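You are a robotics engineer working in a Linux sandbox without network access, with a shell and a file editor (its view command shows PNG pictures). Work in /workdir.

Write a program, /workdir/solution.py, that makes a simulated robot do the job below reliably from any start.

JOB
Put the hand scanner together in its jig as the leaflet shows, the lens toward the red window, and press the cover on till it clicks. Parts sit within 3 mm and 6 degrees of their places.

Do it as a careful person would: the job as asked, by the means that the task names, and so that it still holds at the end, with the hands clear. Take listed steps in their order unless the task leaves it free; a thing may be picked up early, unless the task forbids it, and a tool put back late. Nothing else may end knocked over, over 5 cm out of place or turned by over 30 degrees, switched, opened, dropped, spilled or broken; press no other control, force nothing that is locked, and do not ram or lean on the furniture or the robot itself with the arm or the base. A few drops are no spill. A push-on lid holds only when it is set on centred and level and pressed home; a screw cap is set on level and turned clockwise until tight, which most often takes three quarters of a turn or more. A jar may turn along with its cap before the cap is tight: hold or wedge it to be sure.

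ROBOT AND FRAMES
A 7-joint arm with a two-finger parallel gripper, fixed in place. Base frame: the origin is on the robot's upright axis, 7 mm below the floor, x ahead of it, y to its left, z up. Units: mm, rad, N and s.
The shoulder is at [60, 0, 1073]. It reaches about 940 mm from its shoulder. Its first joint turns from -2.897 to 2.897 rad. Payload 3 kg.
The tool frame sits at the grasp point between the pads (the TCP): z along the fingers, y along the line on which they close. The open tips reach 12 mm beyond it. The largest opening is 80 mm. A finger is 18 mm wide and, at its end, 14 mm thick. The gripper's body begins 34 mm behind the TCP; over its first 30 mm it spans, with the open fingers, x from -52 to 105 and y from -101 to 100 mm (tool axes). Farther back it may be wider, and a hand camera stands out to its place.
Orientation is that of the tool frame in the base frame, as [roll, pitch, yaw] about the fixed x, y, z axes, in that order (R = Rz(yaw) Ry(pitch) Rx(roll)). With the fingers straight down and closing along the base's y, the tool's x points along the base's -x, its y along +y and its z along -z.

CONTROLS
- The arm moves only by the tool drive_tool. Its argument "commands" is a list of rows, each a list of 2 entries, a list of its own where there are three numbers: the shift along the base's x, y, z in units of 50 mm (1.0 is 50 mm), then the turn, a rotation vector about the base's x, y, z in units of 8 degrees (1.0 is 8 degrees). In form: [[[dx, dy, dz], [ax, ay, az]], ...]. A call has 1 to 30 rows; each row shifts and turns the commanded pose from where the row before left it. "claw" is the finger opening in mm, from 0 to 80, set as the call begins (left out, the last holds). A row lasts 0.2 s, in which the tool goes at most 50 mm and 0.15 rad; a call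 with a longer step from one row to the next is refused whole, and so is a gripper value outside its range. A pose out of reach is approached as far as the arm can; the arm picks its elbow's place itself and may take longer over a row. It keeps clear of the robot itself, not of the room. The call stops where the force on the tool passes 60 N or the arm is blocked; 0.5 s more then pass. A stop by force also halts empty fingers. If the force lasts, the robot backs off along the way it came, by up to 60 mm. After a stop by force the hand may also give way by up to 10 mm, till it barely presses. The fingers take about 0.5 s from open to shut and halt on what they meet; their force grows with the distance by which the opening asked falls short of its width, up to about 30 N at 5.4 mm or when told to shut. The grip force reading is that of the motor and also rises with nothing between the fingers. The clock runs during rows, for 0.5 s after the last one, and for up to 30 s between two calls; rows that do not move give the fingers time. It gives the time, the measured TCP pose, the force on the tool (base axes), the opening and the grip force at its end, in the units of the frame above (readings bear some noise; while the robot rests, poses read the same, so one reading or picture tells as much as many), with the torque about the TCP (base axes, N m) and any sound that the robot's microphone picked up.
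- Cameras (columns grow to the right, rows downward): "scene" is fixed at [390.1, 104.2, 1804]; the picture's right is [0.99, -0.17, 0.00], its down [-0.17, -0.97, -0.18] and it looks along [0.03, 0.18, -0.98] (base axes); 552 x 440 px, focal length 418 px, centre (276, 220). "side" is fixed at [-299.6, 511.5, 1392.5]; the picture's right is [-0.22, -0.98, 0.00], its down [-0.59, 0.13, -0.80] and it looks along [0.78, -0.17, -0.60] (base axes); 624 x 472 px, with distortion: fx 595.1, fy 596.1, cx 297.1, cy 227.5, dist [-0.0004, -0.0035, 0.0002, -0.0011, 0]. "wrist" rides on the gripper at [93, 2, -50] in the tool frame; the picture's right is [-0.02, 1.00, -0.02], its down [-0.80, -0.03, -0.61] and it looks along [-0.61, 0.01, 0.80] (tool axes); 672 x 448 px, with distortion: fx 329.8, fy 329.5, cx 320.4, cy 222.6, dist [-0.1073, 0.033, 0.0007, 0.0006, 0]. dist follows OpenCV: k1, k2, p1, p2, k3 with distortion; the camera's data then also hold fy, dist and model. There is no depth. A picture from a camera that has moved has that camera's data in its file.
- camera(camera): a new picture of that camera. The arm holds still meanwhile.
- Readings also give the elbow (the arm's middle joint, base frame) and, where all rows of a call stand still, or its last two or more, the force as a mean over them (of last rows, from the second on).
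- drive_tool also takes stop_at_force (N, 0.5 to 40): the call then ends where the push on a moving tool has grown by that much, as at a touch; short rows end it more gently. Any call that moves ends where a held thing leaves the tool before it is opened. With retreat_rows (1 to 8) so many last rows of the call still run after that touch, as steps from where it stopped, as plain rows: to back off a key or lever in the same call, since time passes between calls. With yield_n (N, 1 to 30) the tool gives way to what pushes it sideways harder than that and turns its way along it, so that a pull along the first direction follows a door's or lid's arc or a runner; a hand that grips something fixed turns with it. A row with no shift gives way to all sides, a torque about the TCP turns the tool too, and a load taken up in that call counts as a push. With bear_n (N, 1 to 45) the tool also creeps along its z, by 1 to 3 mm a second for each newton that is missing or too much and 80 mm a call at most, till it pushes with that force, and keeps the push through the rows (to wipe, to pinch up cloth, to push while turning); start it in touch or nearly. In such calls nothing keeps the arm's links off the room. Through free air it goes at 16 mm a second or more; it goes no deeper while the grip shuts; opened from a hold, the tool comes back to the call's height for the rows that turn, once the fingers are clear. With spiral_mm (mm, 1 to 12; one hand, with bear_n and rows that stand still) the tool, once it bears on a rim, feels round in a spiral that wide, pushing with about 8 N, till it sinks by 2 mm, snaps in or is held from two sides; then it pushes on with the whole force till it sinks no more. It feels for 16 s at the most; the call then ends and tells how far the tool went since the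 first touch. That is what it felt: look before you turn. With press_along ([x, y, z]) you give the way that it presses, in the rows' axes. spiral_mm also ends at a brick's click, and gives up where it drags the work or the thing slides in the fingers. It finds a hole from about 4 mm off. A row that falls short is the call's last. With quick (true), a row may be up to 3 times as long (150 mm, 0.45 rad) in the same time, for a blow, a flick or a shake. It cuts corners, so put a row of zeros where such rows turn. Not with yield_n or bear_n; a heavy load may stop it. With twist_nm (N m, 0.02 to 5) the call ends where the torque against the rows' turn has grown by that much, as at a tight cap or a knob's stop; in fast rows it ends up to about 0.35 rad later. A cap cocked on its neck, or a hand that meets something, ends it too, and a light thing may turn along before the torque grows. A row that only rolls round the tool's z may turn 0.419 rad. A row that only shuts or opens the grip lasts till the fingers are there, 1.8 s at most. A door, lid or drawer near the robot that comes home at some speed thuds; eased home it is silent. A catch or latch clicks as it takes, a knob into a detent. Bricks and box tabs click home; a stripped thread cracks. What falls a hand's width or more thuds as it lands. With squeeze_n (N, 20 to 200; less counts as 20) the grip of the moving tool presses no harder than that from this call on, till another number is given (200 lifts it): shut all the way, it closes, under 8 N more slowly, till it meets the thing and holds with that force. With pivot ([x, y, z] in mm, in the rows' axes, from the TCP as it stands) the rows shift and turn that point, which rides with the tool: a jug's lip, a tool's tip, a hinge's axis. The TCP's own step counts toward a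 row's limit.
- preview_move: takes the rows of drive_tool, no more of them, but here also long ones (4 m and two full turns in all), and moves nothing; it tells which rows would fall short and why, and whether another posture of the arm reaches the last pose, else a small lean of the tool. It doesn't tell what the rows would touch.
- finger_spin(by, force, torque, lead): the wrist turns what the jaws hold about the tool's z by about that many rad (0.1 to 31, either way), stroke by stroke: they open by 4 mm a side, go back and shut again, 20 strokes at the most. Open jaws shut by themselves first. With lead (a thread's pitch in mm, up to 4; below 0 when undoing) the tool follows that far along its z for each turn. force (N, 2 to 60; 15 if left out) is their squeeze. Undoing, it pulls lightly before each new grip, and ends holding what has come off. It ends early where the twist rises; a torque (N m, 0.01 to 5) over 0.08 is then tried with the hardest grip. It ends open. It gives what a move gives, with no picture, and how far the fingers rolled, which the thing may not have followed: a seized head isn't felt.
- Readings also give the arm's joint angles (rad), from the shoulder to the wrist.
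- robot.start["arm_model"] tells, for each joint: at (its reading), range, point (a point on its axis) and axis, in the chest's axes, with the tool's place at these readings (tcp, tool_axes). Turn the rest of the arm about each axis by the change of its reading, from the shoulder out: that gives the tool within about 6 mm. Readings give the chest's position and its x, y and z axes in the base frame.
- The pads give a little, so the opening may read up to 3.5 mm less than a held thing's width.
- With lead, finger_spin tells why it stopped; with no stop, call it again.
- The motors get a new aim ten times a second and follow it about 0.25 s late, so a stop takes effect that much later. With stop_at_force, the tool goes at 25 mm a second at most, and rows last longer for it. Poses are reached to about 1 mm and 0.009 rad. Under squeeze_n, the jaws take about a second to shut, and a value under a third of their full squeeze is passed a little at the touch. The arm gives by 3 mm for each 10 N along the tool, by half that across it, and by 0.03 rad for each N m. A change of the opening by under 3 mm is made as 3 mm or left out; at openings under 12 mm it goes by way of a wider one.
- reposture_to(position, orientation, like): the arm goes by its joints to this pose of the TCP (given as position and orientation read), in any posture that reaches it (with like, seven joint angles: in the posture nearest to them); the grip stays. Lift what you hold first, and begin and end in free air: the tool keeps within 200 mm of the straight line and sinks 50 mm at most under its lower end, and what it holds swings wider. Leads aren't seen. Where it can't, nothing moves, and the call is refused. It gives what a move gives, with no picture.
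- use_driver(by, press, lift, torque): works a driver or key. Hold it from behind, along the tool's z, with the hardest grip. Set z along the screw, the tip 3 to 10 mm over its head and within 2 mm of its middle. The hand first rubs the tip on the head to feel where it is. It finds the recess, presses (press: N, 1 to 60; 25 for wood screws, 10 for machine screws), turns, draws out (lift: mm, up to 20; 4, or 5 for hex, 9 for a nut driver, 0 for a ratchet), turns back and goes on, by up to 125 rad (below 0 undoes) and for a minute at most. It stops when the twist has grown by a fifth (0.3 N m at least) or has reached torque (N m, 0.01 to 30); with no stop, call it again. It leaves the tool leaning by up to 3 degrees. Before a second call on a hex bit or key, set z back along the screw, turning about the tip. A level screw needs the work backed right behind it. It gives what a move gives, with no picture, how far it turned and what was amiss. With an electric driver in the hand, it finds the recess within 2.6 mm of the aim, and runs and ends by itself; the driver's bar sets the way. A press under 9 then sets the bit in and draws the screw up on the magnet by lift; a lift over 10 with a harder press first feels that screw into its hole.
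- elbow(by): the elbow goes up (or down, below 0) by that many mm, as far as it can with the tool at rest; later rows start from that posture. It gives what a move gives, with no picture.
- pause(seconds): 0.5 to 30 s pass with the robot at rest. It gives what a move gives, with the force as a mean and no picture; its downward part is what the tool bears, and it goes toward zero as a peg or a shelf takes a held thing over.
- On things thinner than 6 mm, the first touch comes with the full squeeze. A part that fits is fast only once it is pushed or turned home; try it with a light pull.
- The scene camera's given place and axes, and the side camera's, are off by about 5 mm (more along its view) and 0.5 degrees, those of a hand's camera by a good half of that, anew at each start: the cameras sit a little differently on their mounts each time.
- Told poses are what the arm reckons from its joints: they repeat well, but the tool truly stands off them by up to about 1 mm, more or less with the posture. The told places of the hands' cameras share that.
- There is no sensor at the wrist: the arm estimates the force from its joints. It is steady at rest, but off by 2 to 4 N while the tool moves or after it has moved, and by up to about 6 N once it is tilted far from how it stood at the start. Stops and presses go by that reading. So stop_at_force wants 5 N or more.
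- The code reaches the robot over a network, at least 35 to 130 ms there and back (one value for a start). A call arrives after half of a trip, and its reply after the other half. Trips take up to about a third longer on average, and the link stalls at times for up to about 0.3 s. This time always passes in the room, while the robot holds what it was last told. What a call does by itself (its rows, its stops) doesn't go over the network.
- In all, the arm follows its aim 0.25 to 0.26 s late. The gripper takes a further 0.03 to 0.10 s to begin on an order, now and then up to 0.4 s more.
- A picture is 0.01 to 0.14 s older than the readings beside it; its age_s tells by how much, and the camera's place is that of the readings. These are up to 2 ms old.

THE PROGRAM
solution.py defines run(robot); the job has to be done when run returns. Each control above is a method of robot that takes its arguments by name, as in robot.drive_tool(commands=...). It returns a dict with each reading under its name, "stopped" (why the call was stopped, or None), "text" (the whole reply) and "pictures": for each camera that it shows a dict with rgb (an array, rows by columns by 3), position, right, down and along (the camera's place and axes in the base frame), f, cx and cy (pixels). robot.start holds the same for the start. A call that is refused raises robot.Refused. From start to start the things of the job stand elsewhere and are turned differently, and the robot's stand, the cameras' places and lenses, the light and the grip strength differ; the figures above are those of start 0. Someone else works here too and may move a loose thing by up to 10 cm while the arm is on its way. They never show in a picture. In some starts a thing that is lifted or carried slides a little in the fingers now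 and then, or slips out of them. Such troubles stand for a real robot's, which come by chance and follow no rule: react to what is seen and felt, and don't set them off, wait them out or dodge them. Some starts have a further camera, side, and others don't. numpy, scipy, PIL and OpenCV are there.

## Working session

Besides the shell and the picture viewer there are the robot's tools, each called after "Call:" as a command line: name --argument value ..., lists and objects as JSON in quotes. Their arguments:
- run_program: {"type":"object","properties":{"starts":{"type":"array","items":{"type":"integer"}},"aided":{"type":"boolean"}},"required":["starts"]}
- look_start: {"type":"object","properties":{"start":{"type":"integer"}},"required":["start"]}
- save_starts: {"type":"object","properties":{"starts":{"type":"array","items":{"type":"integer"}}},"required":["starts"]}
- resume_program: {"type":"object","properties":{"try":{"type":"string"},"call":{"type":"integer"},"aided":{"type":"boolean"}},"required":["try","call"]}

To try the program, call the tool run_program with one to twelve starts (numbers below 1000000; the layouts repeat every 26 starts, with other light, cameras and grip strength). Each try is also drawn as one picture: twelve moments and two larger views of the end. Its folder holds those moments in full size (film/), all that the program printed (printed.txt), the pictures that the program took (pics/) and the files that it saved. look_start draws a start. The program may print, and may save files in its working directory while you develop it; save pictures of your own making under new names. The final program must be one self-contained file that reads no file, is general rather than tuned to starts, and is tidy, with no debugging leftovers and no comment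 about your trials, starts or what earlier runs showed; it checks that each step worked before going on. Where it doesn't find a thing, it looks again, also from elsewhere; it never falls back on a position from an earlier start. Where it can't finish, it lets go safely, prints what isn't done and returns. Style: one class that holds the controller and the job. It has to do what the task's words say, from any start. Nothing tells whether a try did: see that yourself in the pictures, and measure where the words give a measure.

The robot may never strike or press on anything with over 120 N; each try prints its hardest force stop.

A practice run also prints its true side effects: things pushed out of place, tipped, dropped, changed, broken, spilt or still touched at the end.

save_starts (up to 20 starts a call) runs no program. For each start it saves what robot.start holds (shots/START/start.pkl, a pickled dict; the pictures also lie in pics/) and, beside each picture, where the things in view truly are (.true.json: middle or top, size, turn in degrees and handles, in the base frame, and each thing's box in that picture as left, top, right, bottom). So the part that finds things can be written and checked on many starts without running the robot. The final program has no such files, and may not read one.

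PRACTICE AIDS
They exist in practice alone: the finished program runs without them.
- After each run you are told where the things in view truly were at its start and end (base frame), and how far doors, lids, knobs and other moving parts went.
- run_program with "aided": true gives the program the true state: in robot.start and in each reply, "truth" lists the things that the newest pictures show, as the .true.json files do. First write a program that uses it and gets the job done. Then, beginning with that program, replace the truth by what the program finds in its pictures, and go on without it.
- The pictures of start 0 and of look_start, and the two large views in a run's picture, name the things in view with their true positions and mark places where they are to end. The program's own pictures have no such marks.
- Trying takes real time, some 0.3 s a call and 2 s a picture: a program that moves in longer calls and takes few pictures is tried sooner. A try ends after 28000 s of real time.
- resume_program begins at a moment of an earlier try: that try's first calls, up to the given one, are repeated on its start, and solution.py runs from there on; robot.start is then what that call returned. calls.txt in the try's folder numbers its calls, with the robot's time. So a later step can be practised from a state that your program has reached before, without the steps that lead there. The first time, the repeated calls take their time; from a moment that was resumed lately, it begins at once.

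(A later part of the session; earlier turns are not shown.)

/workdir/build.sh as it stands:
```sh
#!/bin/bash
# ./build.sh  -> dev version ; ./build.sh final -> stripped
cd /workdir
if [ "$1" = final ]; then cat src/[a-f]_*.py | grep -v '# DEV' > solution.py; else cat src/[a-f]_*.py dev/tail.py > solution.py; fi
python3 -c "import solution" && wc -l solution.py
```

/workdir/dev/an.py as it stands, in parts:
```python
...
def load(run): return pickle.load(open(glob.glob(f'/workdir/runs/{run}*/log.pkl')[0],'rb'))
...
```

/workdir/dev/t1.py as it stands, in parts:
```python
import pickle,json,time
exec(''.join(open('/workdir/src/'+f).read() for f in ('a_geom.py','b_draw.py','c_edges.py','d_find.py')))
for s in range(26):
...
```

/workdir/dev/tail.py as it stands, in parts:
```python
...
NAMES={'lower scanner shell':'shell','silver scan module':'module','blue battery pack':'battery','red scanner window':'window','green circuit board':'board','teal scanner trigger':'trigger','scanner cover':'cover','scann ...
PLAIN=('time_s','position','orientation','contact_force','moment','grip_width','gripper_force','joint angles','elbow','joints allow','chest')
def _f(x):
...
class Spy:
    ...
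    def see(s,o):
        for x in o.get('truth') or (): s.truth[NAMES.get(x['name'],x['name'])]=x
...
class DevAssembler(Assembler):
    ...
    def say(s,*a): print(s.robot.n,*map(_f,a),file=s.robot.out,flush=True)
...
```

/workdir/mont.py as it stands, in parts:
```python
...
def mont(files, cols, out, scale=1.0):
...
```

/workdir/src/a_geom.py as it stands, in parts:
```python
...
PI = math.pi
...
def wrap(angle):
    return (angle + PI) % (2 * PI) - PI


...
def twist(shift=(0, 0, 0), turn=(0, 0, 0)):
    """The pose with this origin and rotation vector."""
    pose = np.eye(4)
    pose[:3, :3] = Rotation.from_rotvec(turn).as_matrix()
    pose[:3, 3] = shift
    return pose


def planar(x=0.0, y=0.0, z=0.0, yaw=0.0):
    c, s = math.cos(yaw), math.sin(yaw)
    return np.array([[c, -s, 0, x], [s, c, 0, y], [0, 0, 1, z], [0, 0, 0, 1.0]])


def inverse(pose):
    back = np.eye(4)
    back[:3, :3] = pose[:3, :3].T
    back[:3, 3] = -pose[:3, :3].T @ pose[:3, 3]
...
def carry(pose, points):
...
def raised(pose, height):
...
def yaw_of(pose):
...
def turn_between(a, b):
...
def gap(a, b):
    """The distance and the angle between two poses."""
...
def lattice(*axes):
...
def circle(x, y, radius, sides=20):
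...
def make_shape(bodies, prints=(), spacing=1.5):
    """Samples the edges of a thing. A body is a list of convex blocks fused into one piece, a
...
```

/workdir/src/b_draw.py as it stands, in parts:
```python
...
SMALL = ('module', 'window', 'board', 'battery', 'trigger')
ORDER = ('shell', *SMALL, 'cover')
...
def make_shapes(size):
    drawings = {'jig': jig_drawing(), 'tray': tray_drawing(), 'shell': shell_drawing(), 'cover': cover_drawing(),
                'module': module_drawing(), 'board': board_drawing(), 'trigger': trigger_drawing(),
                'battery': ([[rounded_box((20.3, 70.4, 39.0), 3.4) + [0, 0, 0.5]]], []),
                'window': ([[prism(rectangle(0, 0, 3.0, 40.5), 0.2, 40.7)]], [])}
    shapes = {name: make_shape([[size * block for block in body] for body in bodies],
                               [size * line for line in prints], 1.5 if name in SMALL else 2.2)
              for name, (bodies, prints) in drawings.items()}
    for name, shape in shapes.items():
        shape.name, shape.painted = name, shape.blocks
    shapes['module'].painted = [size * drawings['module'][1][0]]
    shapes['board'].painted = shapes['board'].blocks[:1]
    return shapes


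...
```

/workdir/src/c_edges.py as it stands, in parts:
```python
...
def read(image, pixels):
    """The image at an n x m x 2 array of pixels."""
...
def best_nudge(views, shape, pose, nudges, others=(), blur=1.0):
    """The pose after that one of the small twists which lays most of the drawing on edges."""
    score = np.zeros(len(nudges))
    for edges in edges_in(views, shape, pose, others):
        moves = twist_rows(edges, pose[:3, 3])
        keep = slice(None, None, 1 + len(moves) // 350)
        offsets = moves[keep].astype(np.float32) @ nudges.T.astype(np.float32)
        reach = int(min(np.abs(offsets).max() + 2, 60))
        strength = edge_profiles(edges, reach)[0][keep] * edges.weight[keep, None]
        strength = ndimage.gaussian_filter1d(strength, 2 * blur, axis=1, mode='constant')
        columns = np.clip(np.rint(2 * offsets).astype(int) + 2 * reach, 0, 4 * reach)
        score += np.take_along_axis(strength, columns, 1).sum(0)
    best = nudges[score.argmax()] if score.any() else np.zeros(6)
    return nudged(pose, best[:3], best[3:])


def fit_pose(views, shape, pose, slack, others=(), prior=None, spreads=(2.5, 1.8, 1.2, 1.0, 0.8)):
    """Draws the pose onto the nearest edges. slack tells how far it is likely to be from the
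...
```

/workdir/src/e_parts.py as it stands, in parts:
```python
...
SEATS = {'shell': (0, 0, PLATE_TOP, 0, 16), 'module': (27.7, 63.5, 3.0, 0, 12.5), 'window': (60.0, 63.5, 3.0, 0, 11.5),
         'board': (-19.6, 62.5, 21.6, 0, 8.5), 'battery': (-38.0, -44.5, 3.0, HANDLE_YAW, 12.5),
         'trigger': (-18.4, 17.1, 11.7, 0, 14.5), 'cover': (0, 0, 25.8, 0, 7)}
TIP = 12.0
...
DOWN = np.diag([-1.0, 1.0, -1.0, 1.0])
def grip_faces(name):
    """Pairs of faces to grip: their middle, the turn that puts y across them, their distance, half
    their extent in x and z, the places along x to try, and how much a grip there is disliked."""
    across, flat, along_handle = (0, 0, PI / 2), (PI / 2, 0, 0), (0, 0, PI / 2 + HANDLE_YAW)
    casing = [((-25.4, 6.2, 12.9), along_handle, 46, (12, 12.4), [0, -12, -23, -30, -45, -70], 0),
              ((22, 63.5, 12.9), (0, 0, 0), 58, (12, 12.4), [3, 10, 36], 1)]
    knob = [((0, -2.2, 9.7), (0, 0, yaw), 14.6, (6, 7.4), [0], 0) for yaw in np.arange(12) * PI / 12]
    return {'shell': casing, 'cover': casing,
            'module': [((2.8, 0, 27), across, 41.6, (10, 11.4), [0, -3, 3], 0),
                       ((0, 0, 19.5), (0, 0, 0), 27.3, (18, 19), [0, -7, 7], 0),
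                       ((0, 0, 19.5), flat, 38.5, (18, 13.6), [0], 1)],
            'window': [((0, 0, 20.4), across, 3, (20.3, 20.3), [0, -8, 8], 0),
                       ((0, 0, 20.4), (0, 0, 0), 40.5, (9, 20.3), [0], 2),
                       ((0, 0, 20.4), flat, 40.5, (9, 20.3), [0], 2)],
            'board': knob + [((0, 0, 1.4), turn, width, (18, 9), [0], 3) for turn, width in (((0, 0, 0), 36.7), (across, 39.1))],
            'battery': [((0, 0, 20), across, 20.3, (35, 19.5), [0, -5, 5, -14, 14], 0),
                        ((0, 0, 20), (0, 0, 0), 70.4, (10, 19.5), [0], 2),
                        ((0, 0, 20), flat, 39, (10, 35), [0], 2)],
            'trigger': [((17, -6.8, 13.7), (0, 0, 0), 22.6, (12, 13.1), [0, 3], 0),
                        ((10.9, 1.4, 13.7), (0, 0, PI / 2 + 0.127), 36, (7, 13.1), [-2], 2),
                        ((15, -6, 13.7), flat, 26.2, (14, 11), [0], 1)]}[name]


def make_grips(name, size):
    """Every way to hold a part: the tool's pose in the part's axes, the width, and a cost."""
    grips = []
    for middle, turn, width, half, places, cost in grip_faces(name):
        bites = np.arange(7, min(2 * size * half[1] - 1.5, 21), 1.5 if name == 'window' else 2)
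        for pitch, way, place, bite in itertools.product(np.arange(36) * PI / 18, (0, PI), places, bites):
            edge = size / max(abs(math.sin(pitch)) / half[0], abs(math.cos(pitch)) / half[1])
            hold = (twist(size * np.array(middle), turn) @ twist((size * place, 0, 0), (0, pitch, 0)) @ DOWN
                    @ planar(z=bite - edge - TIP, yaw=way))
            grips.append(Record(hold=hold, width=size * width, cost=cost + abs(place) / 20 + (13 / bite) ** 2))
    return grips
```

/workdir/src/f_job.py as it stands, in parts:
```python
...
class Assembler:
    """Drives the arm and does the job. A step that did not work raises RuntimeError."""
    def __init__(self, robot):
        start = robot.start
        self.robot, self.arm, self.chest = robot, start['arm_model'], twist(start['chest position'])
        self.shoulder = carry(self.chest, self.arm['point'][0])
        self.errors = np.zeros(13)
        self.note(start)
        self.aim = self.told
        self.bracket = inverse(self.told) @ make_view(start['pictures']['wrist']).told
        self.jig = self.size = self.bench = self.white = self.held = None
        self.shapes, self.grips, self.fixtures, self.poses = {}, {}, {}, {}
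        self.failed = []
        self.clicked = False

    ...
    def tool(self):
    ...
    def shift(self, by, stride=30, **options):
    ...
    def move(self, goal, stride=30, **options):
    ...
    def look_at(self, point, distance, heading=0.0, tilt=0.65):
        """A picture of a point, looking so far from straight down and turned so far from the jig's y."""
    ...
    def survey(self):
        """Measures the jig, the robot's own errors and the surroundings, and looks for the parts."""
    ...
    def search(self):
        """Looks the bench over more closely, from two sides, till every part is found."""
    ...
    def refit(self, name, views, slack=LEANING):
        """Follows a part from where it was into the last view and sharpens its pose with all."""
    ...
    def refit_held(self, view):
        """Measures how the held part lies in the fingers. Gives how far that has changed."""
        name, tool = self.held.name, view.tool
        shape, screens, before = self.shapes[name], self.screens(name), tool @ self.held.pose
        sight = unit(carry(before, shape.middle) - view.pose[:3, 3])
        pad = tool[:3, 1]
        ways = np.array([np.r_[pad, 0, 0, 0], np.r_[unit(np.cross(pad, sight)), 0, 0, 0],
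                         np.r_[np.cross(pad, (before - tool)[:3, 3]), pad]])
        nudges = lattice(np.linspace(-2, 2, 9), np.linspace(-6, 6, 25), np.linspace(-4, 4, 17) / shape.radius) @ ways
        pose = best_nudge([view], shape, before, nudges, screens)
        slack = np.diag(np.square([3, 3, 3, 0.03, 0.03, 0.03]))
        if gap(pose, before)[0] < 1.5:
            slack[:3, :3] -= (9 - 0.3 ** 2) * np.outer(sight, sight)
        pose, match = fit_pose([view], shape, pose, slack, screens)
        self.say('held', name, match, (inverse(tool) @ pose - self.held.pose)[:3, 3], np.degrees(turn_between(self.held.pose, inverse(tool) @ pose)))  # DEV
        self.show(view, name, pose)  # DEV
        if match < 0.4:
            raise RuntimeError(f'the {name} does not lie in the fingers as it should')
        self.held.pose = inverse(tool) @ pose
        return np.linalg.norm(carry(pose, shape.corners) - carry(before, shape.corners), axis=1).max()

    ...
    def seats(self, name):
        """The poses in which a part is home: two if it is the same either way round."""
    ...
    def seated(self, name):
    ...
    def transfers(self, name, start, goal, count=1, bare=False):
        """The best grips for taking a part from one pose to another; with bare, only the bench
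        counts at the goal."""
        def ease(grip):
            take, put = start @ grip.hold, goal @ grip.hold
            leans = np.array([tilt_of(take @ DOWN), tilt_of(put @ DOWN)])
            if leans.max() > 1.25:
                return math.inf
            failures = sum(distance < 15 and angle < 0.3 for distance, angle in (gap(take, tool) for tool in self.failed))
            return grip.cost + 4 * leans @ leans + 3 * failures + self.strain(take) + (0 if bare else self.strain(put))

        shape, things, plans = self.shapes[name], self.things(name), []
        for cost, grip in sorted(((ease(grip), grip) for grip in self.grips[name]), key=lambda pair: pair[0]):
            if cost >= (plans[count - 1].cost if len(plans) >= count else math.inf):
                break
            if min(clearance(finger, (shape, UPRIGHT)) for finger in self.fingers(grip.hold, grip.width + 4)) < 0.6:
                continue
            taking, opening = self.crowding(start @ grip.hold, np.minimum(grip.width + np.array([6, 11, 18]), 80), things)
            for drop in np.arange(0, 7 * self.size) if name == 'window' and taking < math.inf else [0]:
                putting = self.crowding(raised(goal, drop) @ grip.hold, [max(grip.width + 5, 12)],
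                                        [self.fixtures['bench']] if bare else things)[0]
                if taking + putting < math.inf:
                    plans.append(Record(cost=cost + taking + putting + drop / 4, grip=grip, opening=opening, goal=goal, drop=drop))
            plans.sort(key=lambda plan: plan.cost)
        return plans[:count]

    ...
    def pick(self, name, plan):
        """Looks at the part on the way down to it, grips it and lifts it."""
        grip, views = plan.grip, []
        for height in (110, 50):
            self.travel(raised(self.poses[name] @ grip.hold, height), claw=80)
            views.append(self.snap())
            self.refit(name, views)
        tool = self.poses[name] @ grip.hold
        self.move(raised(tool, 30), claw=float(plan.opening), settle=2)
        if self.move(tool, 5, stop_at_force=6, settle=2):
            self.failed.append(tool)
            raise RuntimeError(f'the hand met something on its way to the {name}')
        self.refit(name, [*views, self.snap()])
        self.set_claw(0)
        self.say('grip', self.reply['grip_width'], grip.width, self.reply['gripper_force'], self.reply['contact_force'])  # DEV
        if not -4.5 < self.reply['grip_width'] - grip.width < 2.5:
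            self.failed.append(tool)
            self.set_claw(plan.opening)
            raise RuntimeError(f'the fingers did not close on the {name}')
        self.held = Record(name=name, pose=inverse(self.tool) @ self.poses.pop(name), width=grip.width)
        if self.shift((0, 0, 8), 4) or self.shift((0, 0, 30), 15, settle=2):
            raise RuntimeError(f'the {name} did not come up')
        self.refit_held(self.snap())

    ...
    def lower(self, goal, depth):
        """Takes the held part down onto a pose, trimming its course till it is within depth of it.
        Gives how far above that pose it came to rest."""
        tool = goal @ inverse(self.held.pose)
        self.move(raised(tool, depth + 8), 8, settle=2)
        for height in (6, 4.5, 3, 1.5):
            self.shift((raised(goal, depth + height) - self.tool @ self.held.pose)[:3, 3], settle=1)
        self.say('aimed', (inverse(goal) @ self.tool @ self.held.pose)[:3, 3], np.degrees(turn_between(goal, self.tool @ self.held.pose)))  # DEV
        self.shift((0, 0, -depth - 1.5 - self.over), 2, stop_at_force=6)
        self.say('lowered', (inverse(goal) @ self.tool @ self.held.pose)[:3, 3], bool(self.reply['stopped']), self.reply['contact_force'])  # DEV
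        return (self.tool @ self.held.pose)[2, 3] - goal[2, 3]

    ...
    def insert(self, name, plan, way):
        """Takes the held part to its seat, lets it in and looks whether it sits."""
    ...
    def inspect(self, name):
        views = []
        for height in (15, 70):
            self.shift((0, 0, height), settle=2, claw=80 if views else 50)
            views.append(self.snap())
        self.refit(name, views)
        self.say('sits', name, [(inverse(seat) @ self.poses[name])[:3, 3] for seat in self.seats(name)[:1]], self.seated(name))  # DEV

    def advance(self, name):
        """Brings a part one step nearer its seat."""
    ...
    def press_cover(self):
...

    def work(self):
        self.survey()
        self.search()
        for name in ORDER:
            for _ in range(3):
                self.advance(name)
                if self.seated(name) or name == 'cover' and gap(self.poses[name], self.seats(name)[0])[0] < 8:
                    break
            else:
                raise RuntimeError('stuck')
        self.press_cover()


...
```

```bash
cd /workdir && head -14 runs/010_start0/say.txt; python3 - <<'E'
s=open('src/f_job.py').read()
i=s.index('    def work(self):')
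s=s[:i]+'''    def recover(self):
        if self.held and self.reply['grip_width'] > self.held.width - 4.5 and self.reply['grip_width'] > 0.3:
            raise ValueError('still holding')
        self.held = None
        self.shift((0, 0, max(0, self.jig[2, 3] + 110 - self.tool[2, 3])), 15)

    def work(self):
        self.survey()
        self.search()
        for name in ORDER:
            for _ in range(4):
                try:
                    self.advance(name)
                except RuntimeError as trouble:
                    self.say('TROUBLE', trouble)  # DEV
                    self.recover()
                if self.seated(name) or name == 'cover' and gap(self.poses[name], self.seats(name)[0])[0] < 8:
                    break
            else:
                raise RuntimeError('stuck')
        self.press_cover()


def run(robot):
    Assembler(robot).work()
'''
open('src/f_job.py','w').write(s)
E
./build.sh; cat > dev/see.py <<'E'
# see.py RUN [first last] [full]: overlays of the fits
import sys,pickle,glob,cv2,numpy as np
sys.path.insert(0,'/workdir'); from mont import mont
L=pickle.load(open(glob.glob(f'/workdir/runs/{sys.argv[1]}/log.pkl')[0],'rb')); a,b=(map(int,sys.argv[2:4]) if len(sys.argv)>3 else (0,9999)); ims=[]
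gam=lambda im:(255*(im/255.)**.6).astype(np.uint8)
if 'full' in sys.argv:
    for n,(c,k,o) in enumerate(L['calls'],1):
        if c=='camera' and a<=n<=b:
            im=gam(o['pictures'][k['camera']]['rgb'][:,:,::-1]).copy(); cv2.putText(im,str(n),(5,20),0,.7,(0,0,255),2); ims.append(im)
    mont(ims,min(3,len(ims)),'/workdir/v/a.png',.8 if len(ims)>2 else 1)
else:
  S=[x for x in L['shown'] if a<=x[0]<=b and (len(sys.argv)<5 or x[1] in sys.argv[4:])]; cols=min(len(S),4 if len(S)<=8 else 6); W=min(1560//cols,480)
  for n,name,pose,px in S:
    im=gam(L['calls'][n-1][2]['pictures']['wrist']['rgb'][:,:,::-1])
    if not len(px): continue
    lo=np.maximum(px.min(0)-20,0).astype(int); hi=(px.max(0)+20).astype(int); im=im[lo[1]:hi[1],lo[0]:hi[0]]; z=W/max(im.shape[:2])
    im=cv2.resize(im,None,fx=z,fy=z,interpolation=cv2.INTER_CUBIC)
    for q in (px-lo+.5)*z-.5: cv2.circle(im,tuple(np.round(q*8).astype(int).tolist()),4,(0,0,255),-1,cv2.LINE_AA,3)
    cv2.putText(im,f'{n} {name}',(3,14),0,.5,(255,0,0),1); ims.append(im)
  mont(ims,cols,'/workdir/v/a.png')
E
```

```text
1   !! mean force: [0.5, 0.44, -0.87]
3   !! mean force: [0.26, 0.44, -0.49]
5   !! mean force: [0.26, -0.24, 0.47]
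7   !! mean force: [1.58, -0.57, 0.27]
9   !! mean force: [0.1, 0.66, -0.4]
11   !! mean force: [0.56, 0.66, -0.41]
13   !! mean force: [1.09, 0.11, 0.36]
15   !! mean force: [1.22, -0.41, 0.62]
17   !! mean force: [0.54, -0.07, -0.46]
19   !! mean force: [-0.07, 0.27, -0.19]
21   !! mean force: [0.26, 1.18, -1.88]
22 calibrated 0.80 0.86 [2.3 2.4 1.3] 746.46
22 found shell 0.81 [true [-0.3 -0.1 -0.2] 0.5 0]
22 found cover 0.92 [true [-0.9 0.2 -0.8] 0.2 0]
1379 solution.py
```

Call:
run_program --starts '[0]' --aided true

```text
start 0: the program ran to its end; ended at 210 s after 125 calls; force stops 0; side effects: none; picture: runs/011_start0/film.png
truly, at the start (base frame, mm): lower scanner shell middle [388.0, 549.0, 761.0], turned 58.0 degrees; silver scan module middle [321.0, 704.0, 764.0], turned 120.0 degrees; blue battery pack middle [209.0, 621.0, 764.0], turned 11.0 degrees; red scanner window middle [694.0, 178.0, 769.0], turned 50.0 degrees; green circuit board middle [750.0, 72.0, 755.0], turned 87.0 degrees; teal scanner trigger middle [633.0, 170.0, 759.0], turned 177.0 degrees; scanner cover middle [627.0, 303.0, 758.0], turned -38.0 degrees; scanner leaflet middle [617.0, 581.0, 893.0], turned -43.0 degrees
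truly, at the end (base frame, mm): lower scanner shell middle [526.0, 430.0, 769.0], turned -43.0 degrees; silver scan module middle [584.0, 452.0, 774.0], turned -43.0 degrees; blue battery pack middle [209.0, 621.0, 764.0], turned 11.0 degrees; red scanner window middle [602.0, 434.0, 775.0], turned -43.0 degrees; green circuit board middle [750.0, 72.0, 755.0], turned 87.0 degrees; teal scanner trigger middle [633.0, 170.0, 759.0], turned 177.0 degrees; scanner cover middle [627.0, 303.0, 758.0], turned -38.0 degrees; scanner leaflet middle [617.0, 581.0, 893.0], turned -43.0 degrees; light switch rocker middle [874.0, 437.0, 1200.0], turned to 7.0 degrees (shut -7.0, open 7.0)
truly, parts that move: brown order box inner wall turns from 90 (shut) to 0 (open) degrees: -0 at the start, -0 to -0 on the way, -0 at the end; brown order box wall top turns from 90 (shut) to 0 (open) degrees: -0 at the start, -0 to -0 on the way, -0 at the end; brown order box front wall turns from 90 (shut) to 0 (open) degrees: -0 at the start, -0 to -0 on the way, -0 at the end; brown order box left front ear turns from 90 (shut) to 0 (open) degrees: -0 at the start, -0 to -0 on the way, -0 at the end; brown order box right front ear turns from 90 (shut) to 0 (open) degrees: -0 at the start, -0 to -0 on the way, -0 at the end; light switch rocker turns from -7 (shut) to 7 (open) degrees: 7 at the start, 7 to 7 on the way, 7 at the end
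Traceback (most recent call last):
  File "solution.py", line 1375, in run
    try: a.work()
         ~~~~~~^^
  File "solution.py", line 1334, in work
    raise RuntimeError('stuck')
RuntimeError: stuck
```

```bash
cd /workdir && sed -i "s/'joints allow','chest')/'joints allow','chest','mean force')/" dev/tail.py; grep -v '!! mean force: [^/]*$' runs/011_start0/say.txt | cut -c1-200; python3 dev/see.py 011_start0
```

```text
22 calibrated 0.80 0.86 [2.5 2.3 1.3] 746.37
22 found shell 0.82 [true [-0.3 0.2 -0.2] 0.5 0]
22 found cover 0.92 [true [-0.7 0.6 -0.8] 0.2 0]
22 found module 0.83 [true [-0.5 -0.8 -1.3] -0.0 0]
22 found window 0.90 [true [-1.0 -0.2 -1.0] 0.6 0]
22 found board 0.87 [true [-1.1 0.5 -0.9] -0.4 0]
22 found battery 0.95 [true [-0.7 -0.3 -0.4] 0.1 0]
22 found trigger 0.93 [true [-0.7 0.0 -0.7] -0.1 0]
22 PLAN shell 0.58 39.65 57.65 0 [-21.9 5.3 16.8] 0.00 76.20
24 refit shell 0.77 [-0.3 0.1 -0.3] 0.04
26 refit shell 0.76 [0.0 -0.1 0.1] 0.06
29 refit shell 0.65 [-0.0 -0.0 0.0] 0.08
30 grip 39.40 39.65 30.10 [0.8 -1.3 -0.5]
33 held shell 0.67 [-0.1 1.4 0.2] [0.0 0.0 0.1]
35 held shell 0.67 [-0.0 0.0 0.1] [-0.2 -0.0 0.0]
37 held shell 0.68 [0.0 0.0 -0.0] [-0.0 -0.0 0.0]
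42 aimed [0.2 0.4 16.1] [0.0 0.2 -0.2]
43 lowered [-0.4 0.3 6.2] True [0.3 -0.9 -0.6]
44 held shell 0.67 [-0.0 0.0 0.0] [-0.1 -0.0 0.0]
49 aimed [-0.2 0.1 14.1] [-0.2 0.2 -0.2]
50 lowered [-0.2 0.6 0.5] True [0.9 0.3 0.6]
51 held shell 0.68 [-0.0 0.0 -0.0] [-0.0 -0.0 0.0]
57 refit shell 0.79 [0.2 -0.1 -0.1] 0.13
57 sits shell [[-0.1 0.0 0.5]] True
57 PLAN module 1.72 35.86 53.86 0 [2.4 -2.6 30.1] 0.00 89.78
59 refit module 0.85 [0.2 0.2 -0.1] 0.06
61 refit module 0.82 [0.2 0.0 0.1] 0.27
64 refit module 0.79 [-0.0 -0.0 0.1] 0.03
65 grip 35.50 35.86 29.70 [0.6 -0.2 0.5]
68 held module 0.86 [-0.3 -0.4 -0.3] [-0.2 -0.3 -0.3]
71 held module 0.88 [0.8 0.4 2.8] [-0.6 0.9 -0.3]
71 refit shell 0.79 [-0.0 -0.2 -0.0] 0.27
73 held module 0.83 [-0.5 -0.2 0.2] [0.2 -0.1 0.2]
73 refit shell 0.70 [-0.1 0.1 0.1] 0.27
78 aimed [1.0 0.1 12.2] [-0.2 -0.3 -0.3]
79 lowered [0.6 0.6 -0.1] True [0.0 0.4 0.6]
80 held module 0.82 [0.5 0.1 -0.0] [-0.2 0.5 -0.0]
86 refit module 0.88 [0.5 0.6 0.3] 0.44
86 sits module [[0.3 0.6 0.3]] True
86 PLAN window 8.00 2.59 20.59 6.00 [-0.0 -19.5 39.4] 30.00 -90.20
88 refit window 0.81 [-0.2 0.1 -0.0] 0.14
90 refit window 0.82 [-0.1 -0.1 -0.4] 0.82
93 refit window 0.74 [0.5 -0.2 -0.5] 0.64
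94 grip 1.90 2.59 30.20 [1.7 0.0 0.6]
97 held window 0.77 [-7.6 -0.9 -1.1] [1.2 -10.0 0.3]
100 held window 0.72 [0.1 -0.0 0.1] [0.1 0.3 0.1]
100 refit shell 0.78 [0.9 -0.1 0.2] 0.28
102 held window 0.62 [-0.4 -0.1 1.7] [0.0 -3.6 0.1]
102 refit shell 0.76 [-0.0 -0.2 0.0] 0.28
107 aimed [0.1 0.2 5.2] [-0.3 0.1 0.1]
108 lowered [-0.2 0.4 2.2] False [-0.5 0.3 3.3]
109 held window 0.54 [2.4 -0.1 4.1] [-0.2 -2.4 0.5]
114 aimed [-0.2 -0.7 5.6] [-0.4 0.0 0.0]
115 lowered [0.1 -0.7 0.1] False [-0.1 1.3 0.6]
116 held window 0.53 [-1.8 0.2 2.0] [-0.7 -5.8 0.4]
122 refit window 0.72 [-3.0 -2.0 0.3] 5.91
122 sits window [[-0.8 -3.5 -1.4]] False
122 TROUBLE there is no way to take the window as it lies
123 TROUBLE there is no way to take the window as it lies
124 TROUBLE there is no way to take the window as it lies
125 Traceback (most recent call last):
  File "solution.py", line 1375, in run
    try: a.work()
         ~~~~~~^^
  File "solution.py", line 1334, in work
    raise RuntimeError('stuck')
RuntimeError: stuck

125 cpu 64.56
```

View /workdir/v/a.png

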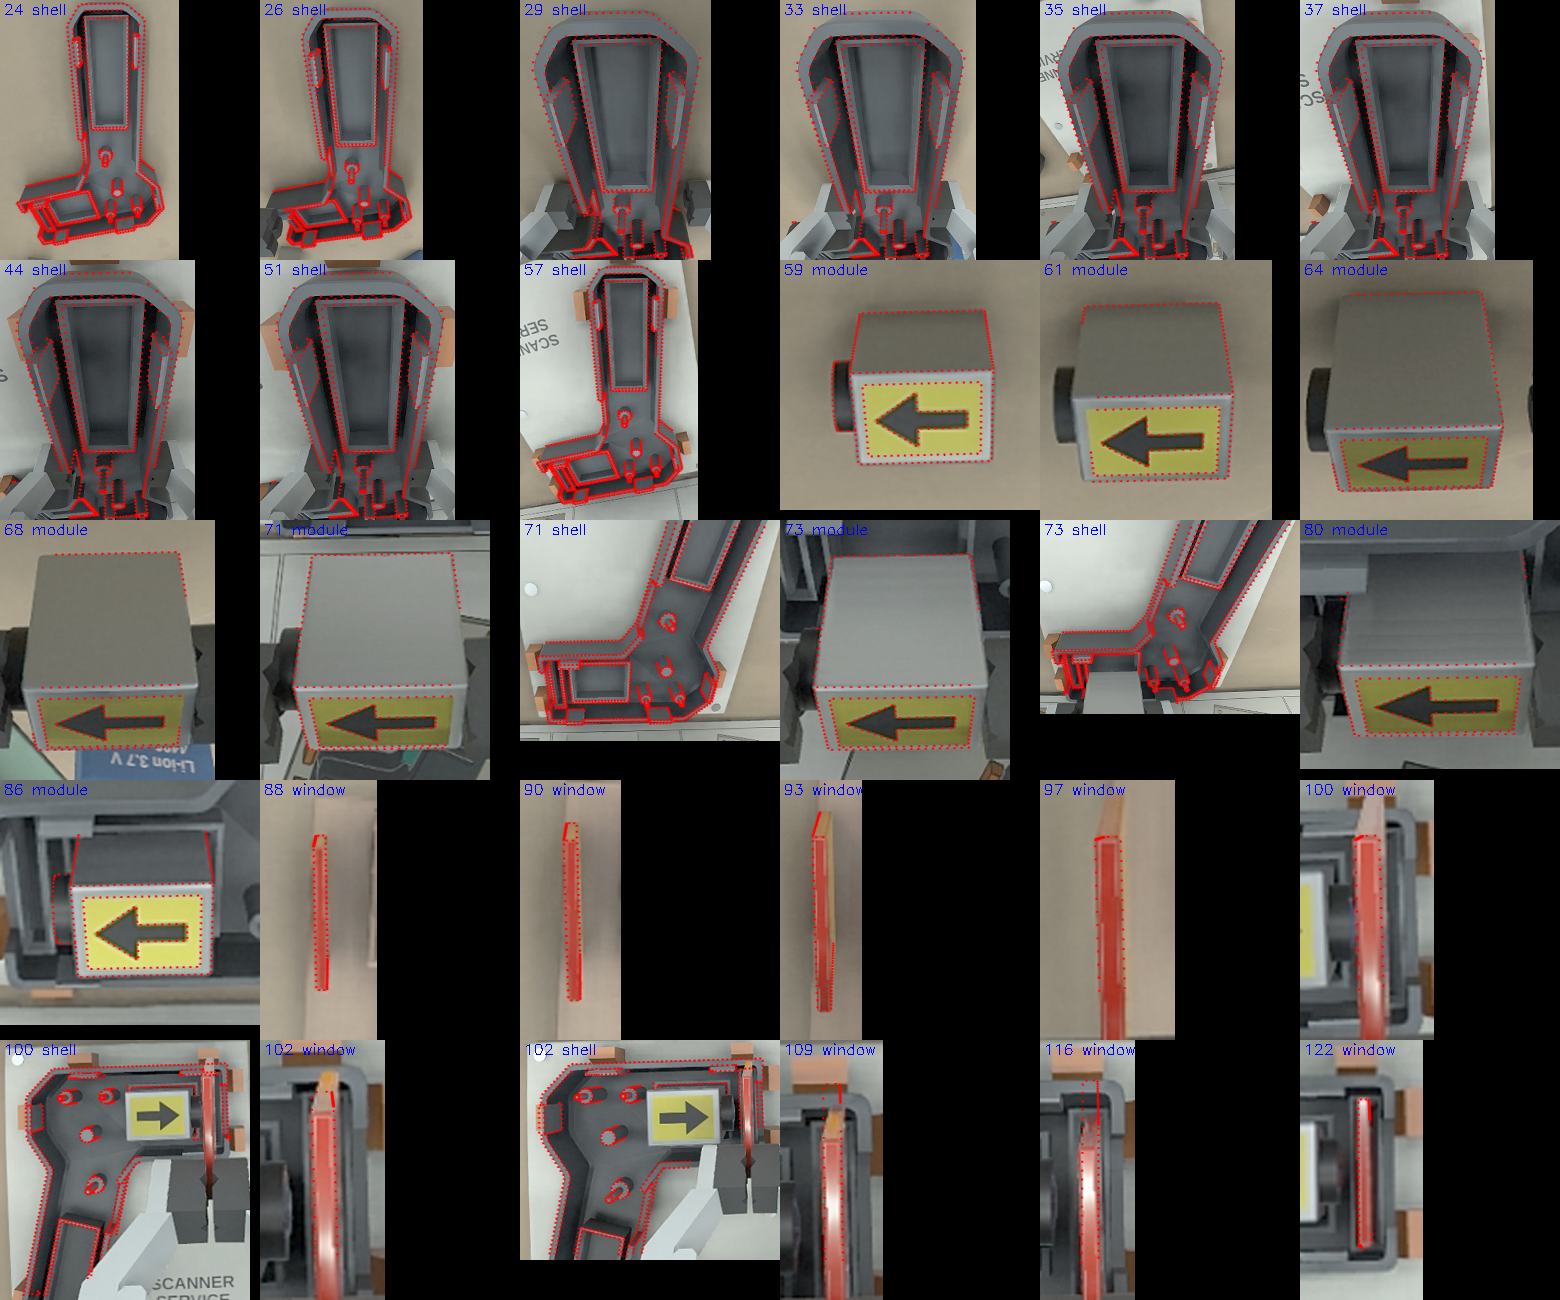

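```bash
cd /workdir && python3 - <<'E'
import pickle,numpy as np
from scipy.spatial.transform import Rotation as R
np.set_printoptions(suppress=True,precision=2,linewidth=150)
L=pickle.load(open('runs/011_start0/log.pkl','rb'))
aim=np.array(L['start']['position']); Ra=R.from_euler('xyz',L['start']['orientation'])
for n,(c,k,o) in enumerate(L['calls'],1):
    if c!='drive_tool': continue
    for r in k['commands']: aim=aim+50*np.array(r[0]); Ra=R.from_rotvec(np.radians(8)*np.array(r[1]))*Ra
    Rm=R.from_euler('xyz',o['orientation'])
    if n>20 and n<80: print(n,len(k['commands']),np.array(o['position']),o['position']-aim,np.degrees(o['orientation']),np.degrees((Rm*Ra.inv()).as_rotvec()),'S' if o['stopped'] else '')
    if o['stopped']: aim[2]=o['position'][2]
E
```

```text
21 13 [556.5 433.7 869.7] [-1.04 -1.24 -0.74] [-180.02   -0.29   15.58] [ 0.03 -0.18 -0.01] 
23 11 [370.7 532.8 873.1] [-1.34 -0.91 -0.58] [-179.79   -0.11  -45.09] [-0.02 -0.07  0.25] 
25 4 [370.4 532.4 812.6] [-1.34 -1.33 -0.85] [-179.79   -0.11  -45.09] [-0.02 -0.21  0.33] 
27 3 [370.3 532.1 792.9] [-1.52 -1.58 -0.68] [-179.79   -0.11  -45.09] [-0.01 -0.26  0.33] 
28 8 [370.9 532.5 762.8] [-0.94 -1.2  -0.78] [-179.91   -0.11  -45.09] [-0.09 -0.18  0.33] 
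30 3 [371.  532.4 762.9] [-0.84 -1.3  -0.68] [-179.91   -0.11  -45.38] [-0.09 -0.18  0.04] 
31 2 [371.  532.7 771.2] [-0.84 -1.   -0.38] [-179.79   -0.11  -45.38] [-0.01 -0.26  0.04] 
32 4 [370.9 532.4 800.6] [-0.94 -1.3  -0.98] [-179.91   -0.11  -45.38] [-0.09 -0.18  0.04] 
34 21 [512.2 447.2 842.9] [-1.12 -1.28 -0.92] [ 179.97    0.   -146.51] [ 0.15 -0.08  0.37] 
36 4 [512.5 447.6 795.5] [-0.88 -1.04 -0.39] [-179.91   -0.29 -147.02] [ 0.02  0.17 -0.15] 
38 3 [512.6 447.5 791.4] [-0.8  -1.12 -0.49] [-179.91   -0.29 -147.02] [ 0.03  0.18 -0.15] 
39 2 [512.7 448.9 789.7] [-1.6  -0.86 -0.72] [-179.91   -0.29 -147.02] [ 0.03  0.18 -0.15] 
40 2 [513.8 448.9 788.7] [-1.3  -0.6  -0.46] [-179.91   -0.29 -147.02] [ 0.03  0.18 -0.15] 
41 2 [513.6 447.7 786.3] [-1.2  -1.54 -1.1 ] [-179.91   -0.29 -147.02] [ 0.03  0.18 -0.15] 
42 2 [513.9 448.8 786.2] [-0.8  -1.38 -0.34] [-179.91   -0.29 -147.02] [ 0.03  0.18 -0.15] 
43 11 [513.4 449.1 776.4] [-1.3  -1.08 10.16] [-179.97   -0.11 -146.96] [ 0.17  0.06 -0.09] S
45 4 [511.5 447.  791.4] [-1.31 -1.22 -0.48] [-179.56   -0.4  -146.96] [-0.26  0.09 -0.11] 
46 2 [513.4 448.4 789.4] [-0.79 -1.15 -0.88] [-179.56   -0.4  -146.96] [-0.26  0.09 -0.11] 
47 2 [512.5 448.6 788.5] [-1.16 -0.88 -0.69] [-179.56   -0.4  -146.96] [-0.26  0.09 -0.11] 
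48 2 [513.3 447.4 787.5] [-0.73 -1.81 -0.  ] [-179.56   -0.4  -146.96] [-0.26  0.09 -0.11] 
49 2 [512.8 448.5 784.2] [-0.8  -1.64 -1.11] [-179.68   -0.4  -147.02] [-0.16  0.15 -0.16] 
50 11 [513.2 448.9 770.5] [-0.4  -1.24  5.48] [-179.62   -0.29 -147.02] [-0.15  0.03 -0.16] S
52 3 [513.2 448.9 770.6] [-0.4  -1.24  0.1 ] [-179.62   -0.29 -147.02] [-0.15  0.03 -0.16] 
53 4 [512.8 448.7 795.3] [-0.8  -1.44 -0.2 ] [-179.62   -0.29 -147.02] [-0.15  0.03 -0.16] 
54 3 [512.8 448.7 810.3] [-0.8  -1.44 -0.2 ] [-179.62   -0.29 -147.02] [-0.15  0.03 -0.16] 
56 5 [512.2 448.6 880.2] [-1.4  -1.54 -0.3 ] [-179.62   -0.29 -147.02] [-0.15  0.03 -0.16] 
58 27 [321.7 702.  887.1] [-1.27 -2.77  0.43] [179.91   0.06  29.91] [-0.09 -0.01 -0.01] 
60 4 [322.8 704.9 827.1] [-1.32 -2.75  1.04] [-179.79   -0.11   29.91] [ 0.12  0.05 -0.07] 
62 3 [323.1 705.1 806.7] [-1.19 -2.51  0.53] [179.91  -0.52  30.42] [-0.07 -0.26  0.31] 
63 8 [323.  705.4 777.3] [-1.3  -2.23  1.13] [179.91  -0.52  30.42] [-0.07 -0.26  0.31] 
65 3 [323.  705.4 777.4] [-1.3  -2.23  1.23] [179.91  -0.52  30.42] [-0.07 -0.26  0.31] 
66 2 [322.9 705.1 784.9] [-1.4  -2.53  0.73] [179.91  -0.52  30.42] [-0.07 -0.26  0.31] 
67 4 [323.1 705.4 814.4] [-1.2  -2.23  0.23] [179.91  -0.52  30.42] [-0.07 -0.26  0.31] 
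69 30 [488.4 438.5 858.7] [-1.71 -1.62  1.05] [ 179.91   -0.69 -106.46] [-0.12  0.1   0.42] 
70 10 [579.5 450.3 859. ] [-2.35 -1.98  1.34] [-179.79   -0.92 -133.1 ] [-0.12  0.12  0.17] 
72 4 [580.  450.8 813.6] [-2.26 -1.69  1.04] [-178.99    0.11 -133.67] [-0.03 -0.03 -0.07] 
74 3 [579.8 450.  809.9] [-2.05 -2.23  1.  ] [-178.99    0.11 -133.67] [-0.08 -0.25 -0.26] 
75 2 [580.4 450.2 807.5] [-2.04 -1.6   1.16] [-178.99    0.11 -133.67] [-0.08 -0.25 -0.26] 
76 2 [580.1 449.1 806. ] [-2.33 -2.06  1.31] [-178.99    0.11 -133.67] [-0.08 -0.25 -0.26] 
77 2 [580.  450.2 803.9] [-2.73 -1.42  0.87] [-178.99    0.11 -133.67] [-0.08 -0.25 -0.26] 
78 2 [581.1 449.  802.8] [-2.03 -1.99  0.83] [-178.99    0.11 -133.67] [-0.08 -0.25 -0.26] 
79 9 [581.2 449.6 790.5] [-1.93 -1.39  5.8 ] [-178.99    0.11 -133.67] [-0.08 -0.25 -0.26] S
```

```bash
cd /workdir && cat > dev/ed.py <<'E'
def ed(f,*pairs):
    f='/workdir/src/'+f; s=open(f).read()
    for a,b in zip(pairs[::2],pairs[1::2]):
        if isinstance(a,tuple):
            i=s.index(a[0]); j=s.index(a[1],i+1) if a[1] else len(s); s=s[:i]+b+s[j:]
        else:
            assert s.count(a)==1,(s.count(a),a); s=s.replace(a,b)
    open(f,'w').write(s)
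E
python3 - <<'E'
import sys; sys.path.insert(0,'dev'); from ed import ed
ed('e_parts.py',('    grips = []\n',None),'''    grips, pad = [], lattice(np.arange(-8.5, 9), [0], np.arange(-7.5, TIP))
    for middle, turn, width, half, places, cost in grip_faces(name):
        half = size * np.array(half)
        bites = np.arange(6, min(2 * half[1] - 1.5, 21), 1 if name == 'window' else 2)
        for pitch, place in itertools.product(np.arange(36) * PI / 18, size * np.array(places)):
            edge = 1 / max(abs(math.sin(pitch)) / half[0], abs(math.cos(pitch)) / half[1])
            face, slant = twist(size * np.array(middle), turn), twist((place, 0, 0), (0, pitch, 0)) @ DOWN
            for bite in bites:
                hold = slant @ planar(z=bite - edge - TIP)
                spots = carry(hold, pad)[:, [0, 2]] - (0 if name in SMALL else place, 0)
                share = (np.abs(spots) < half).all(1).mean()
                grips += [Record(hold=face @ hold @ planar(yaw=way), width=size * width,
                                 cost=cost + abs(hold[0, 3]) / 15 + 0.45 / share ** 2) for way in (0, PI) if share > 0.15]
    return grips
''',"(0, 0, yaw), 14.6, (6, 7.4)","(0, 0, yaw), 14.6, (7, 7.4)")
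ed('b_draw.py',"1.5 if name in SMALL else 2.2)","spacings.get(name, 2.2))","    shapes = {name: make_shape(","    spacings = {**dict.fromkeys(SMALL, 1.5), 'window': 0.8}\n    shapes = {name: make_shape(")
ed('c_edges.py',"    best = nudges[score.argmax()] if score.any() else np.zeros(6)\n","""    sizes = np.linalg.norm(nudges * np.repeat([1, shape.radius], 3), axis=1)
    best = nudges[((score + 1) * (1 - 0.005 * sizes)).argmax()]
""")
ed('f_job.py',
"np.arange(0, 7 * self.size) if name == 'window' and taking < math.inf else [0]","np.arange(self.size * SEATS[name][4] - 1.5, 0, -1) if name == 'window' and taking < math.inf else [0]",
('''        ways = np.array([np.r_[pad''',"        pose, match = fit_pose([view], shape, pose, slack, screens)"),'''        edge_on = name == 'window' and abs(pad @ before[:3, 0]) > 0.7
        ways = np.array([np.r_[pad, 0, 0, 0], np.r_[0, 0, 1, 0, 0, 0], np.r_[np.cross(pad, (before - tool)[:3, 3]), pad]])
        turns = [0] if edge_on else np.linspace(-4, 4, 17) / shape.radius
        pose = best_nudge([view], shape, before, lattice(np.linspace(-2, 2, 9), np.linspace(-7, 7, 29), turns) @ ways, screens)
        if edge_on:
            slack = np.diag(np.square([0.15, 0.15, 2, 0.003, 0.003, 0.003]))
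            slack[:3, :3] += 4 * np.outer(pad, pad)
            slack[3:, 3:] += 0.01 ** 2 * (np.eye(3) - np.outer(pad, pad))
        else:
            slack = np.diag(np.square([3, 3, 3, 0.03, 0.03, 0.03]))
            if gap(pose, before)[0] < 1.5:
                slack[:3, :3] -= (9 - 0.3 ** 2) * np.outer(sight, sight)
''',
"        grip, views = plan.grip, []\n","""        grip, views = plan.grip, []
        if name == 'window':
            facing = wrap(2 * (yaw_of(inverse(self.jig) @ self.poses[name]) - PI / 2)) / 2
            views.append(self.look_at(self.poses[name][:3, 3], 210, facing / 2, 0.75))
            self.refit(name, views)
""",
("        self.move(raised(tool, depth + 8), 8, settle=2)","        self.say('lowered'"),'''        self.move(raised(tool, depth + 3), 8, settle=2)
        for _ in range(3):
            miss = (tool - self.tool)[:3, 3] + (tool - self.tool)[:3, :3] @ self.held.pose[:3, 3]
            if np.abs(miss[:2]).max() < 0.6:
                break
            self.shift(np.round(miss) * (1, 1, 0), settle=1)
        self.say('aimed', (inverse(goal) @ self.tool @ self.held.pose)[:3, 3], np.degrees(turn_between(goal, self.tool @ self.held.pose)))  # DEV
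        self.shift((0, 0, (tool - self.tool)[2, 3] - self.over), 2, stop_at_force=6)
        if self.over and 1.5 < (self.tool - tool)[2, 3] < depth - 3:
            self.say('rubs', (inverse(goal) @ self.tool @ self.held.pose)[:3, 3], self.reply['contact_force'])  # DEV
            self.shift((0, 0, (tool - self.tool)[2, 3] - self.over), 2, stop_at_force=14)
''',
("        views = []\n        for height in (15, 70):","        self.refit(name, views)\n        self.say('sits'"),'''        point = carry(self.poses[name], self.shapes[name].middle)
        views = [self.look_at(point, 175 if name in SMALL else 210, heading, 0.6) for heading in (0, 1.3)]
''')
E
./build.sh
```

```text
1399 solution.py
```

Call:
run_program --starts '[0,1]' --aided true

```text
start 0: the program ran to its end; ended at 398 s after 276 calls; force stops 0; side effects: none; picture: runs/012_start0/film.png
truly, at the start (base frame, mm): lower scanner shell middle [388.0, 549.0, 761.0], turned 58.0 degrees; silver scan module middle [321.0, 704.0, 764.0], turned 120.0 degrees; blue battery pack middle [209.0, 621.0, 764.0], turned 11.0 degrees; red scanner window middle [694.0, 178.0, 769.0], turned 50.0 degrees; green circuit board middle [750.0, 72.0, 755.0], turned 87.0 degrees; teal scanner trigger middle [633.0, 170.0, 759.0], turned 177.0 degrees; scanner cover middle [627.0, 303.0, 758.0], turned -38.0 degrees; scanner leaflet middle [617.0, 581.0, 893.0], turned -43.0 degrees
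truly, at the end (base frame, mm): lower scanner shell middle [526.0, 429.0, 769.0], turned -43.0 degrees; silver scan module middle [583.0, 451.0, 774.0], turned -42.0 degrees; blue battery pack middle [476.0, 424.0, 775.0], turned -57.0 degrees; red scanner window middle [601.0, 433.0, 775.0], turned 137.0 degrees; green circuit board middle [551.0, 481.0, 781.0], turned -43.0 degrees; teal scanner trigger middle [529.0, 439.0, 776.0], turned -45.0 degrees; scanner cover middle [526.0, 429.0, 788.0], turned -43.0 degrees; scanner leaflet middle [617.0, 583.0, 893.0], turned -43.0 degrees; light switch rocker middle [874.0, 437.0, 1200.0], turned to 7.0 degrees (shut -7.0, open 7.0)
truly, parts that move: brown order box inner wall turns from 90 (shut) to 0 (open) degrees: -0 at the start, -0 to -0 on the way, -0 at the end; brown order box wall top turns from 90 (shut) to 0 (open) degrees: -0 at the start, -0 to -0 on the way, -0 at the end; brown order box front wall turns from 90 (shut) to 0 (open) degrees: -0 at the start, -0 to -0 on the way, -0 at the end; brown order box left front ear turns from 90 (shut) to 0 (open) degrees: -0 at the start, -0 to -0 on the way, -0 at the end; brown order box right front ear turns from 90 (shut) to 0 (open) degrees: -0 at the start, -0 to -0 on the way, -0 at the end; light switch rocker turns from -7 (shut) to 7 (open) degrees: 7 at the start, 7 to 7 on the way, 7 at the end; brown order box left side turns from 90 (shut) to 0 (open) degrees: 0 at the start, 0 to 0 on the way, 0 at the end

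start 1: the program ran to its end; ended at 275 s after 192 calls; force stops 0; side effects: scan battery is still touched; picture: runs/012_start1/film.png
truly, at the start (base frame, mm): lower scanner shell middle [501.0, 381.0, 750.0], turned -47.0 degrees; silver scan module middle [49.0, 628.0, 753.0], turned 83.0 degrees; blue battery pack middle [261.0, 788.0, 753.0], turned -75.0 degrees; red scanner window middle [543.0, 252.0, 758.0], turned 64.0 degrees; green circuit board middle [660.0, 462.0, 742.0], turned -97.0 degrees; teal scanner trigger middle [704.0, 271.0, 747.0], turned 54.0 degrees; scanner cover middle [185.0, 618.0, 746.0], turned -136.0 degrees; shoelace pack middle [650.0, 136.0, 743.0], turned 24.0 degrees; button tin middle [553.0, -64.0, 743.0], turned -89.0 degrees; brown order box inner wall middle [711.0, -28.0, 735.0], turned to -0.0 degrees (shut 90.0, open 0.0)
truly, at the end (base frame, mm): lower scanner shell middle [362.0, 498.0, 758.0], turned -41.0 degrees; silver scan module middle [427.0, 526.0, 764.0], turned -41.0 degrees; blue battery pack middle [305.0, 490.0, 776.0], turned -55.0 degrees; red scanner window middle [449.0, 506.0, 766.0], turned -41.0 degrees; green circuit board middle [389.0, 558.0, 772.0], turned -41.0 degrees; teal scanner trigger middle [704.0, 271.0, 747.0], turned 54.0 degrees; scanner cover middle [185.0, 618.0, 746.0], turned -136.0 degrees; scanner leaflet middle [497.0, 620.0, 872.0], turned -38.0 degrees
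truly, parts that move: brown order box inner wall turns from 90 (shut) to 0 (open) degrees: -0 at the start, -0 to -0 on the way, -0 at the end; brown order box wall top turns from 90 (shut) to 0 (open) degrees: -0 at the start, -0 to -0 on the way, -0 at the end; brown order box front wall turns from 90 (shut) to 0 (open) degrees: -0 at the start, -0 to -0 on the way, -0 at the end; brown order box left front ear turns from 90 (shut) to 0 (open) degrees: -0 at the start, -0 to -0 on the way, -0 at the end; light switch rocker turns from -7 (shut) to 7 (open) degrees: 7 at the start, 7 to 7 on the way, 7 at the end
ror: the battery does not go in

During handling of the above exception, another exception occurred:

Traceback (most recent call last):
  File "solution.py", line 1395, in run
    try: a.work()
         ~~~~~~^^
  File "solution.py", line 1350, in work
    self.recover()
    ~~~~~~~~~~~~^^
  File "solution.py", line 1337, in recover
    raise ValueError('still holding')
ValueError: still holding
```

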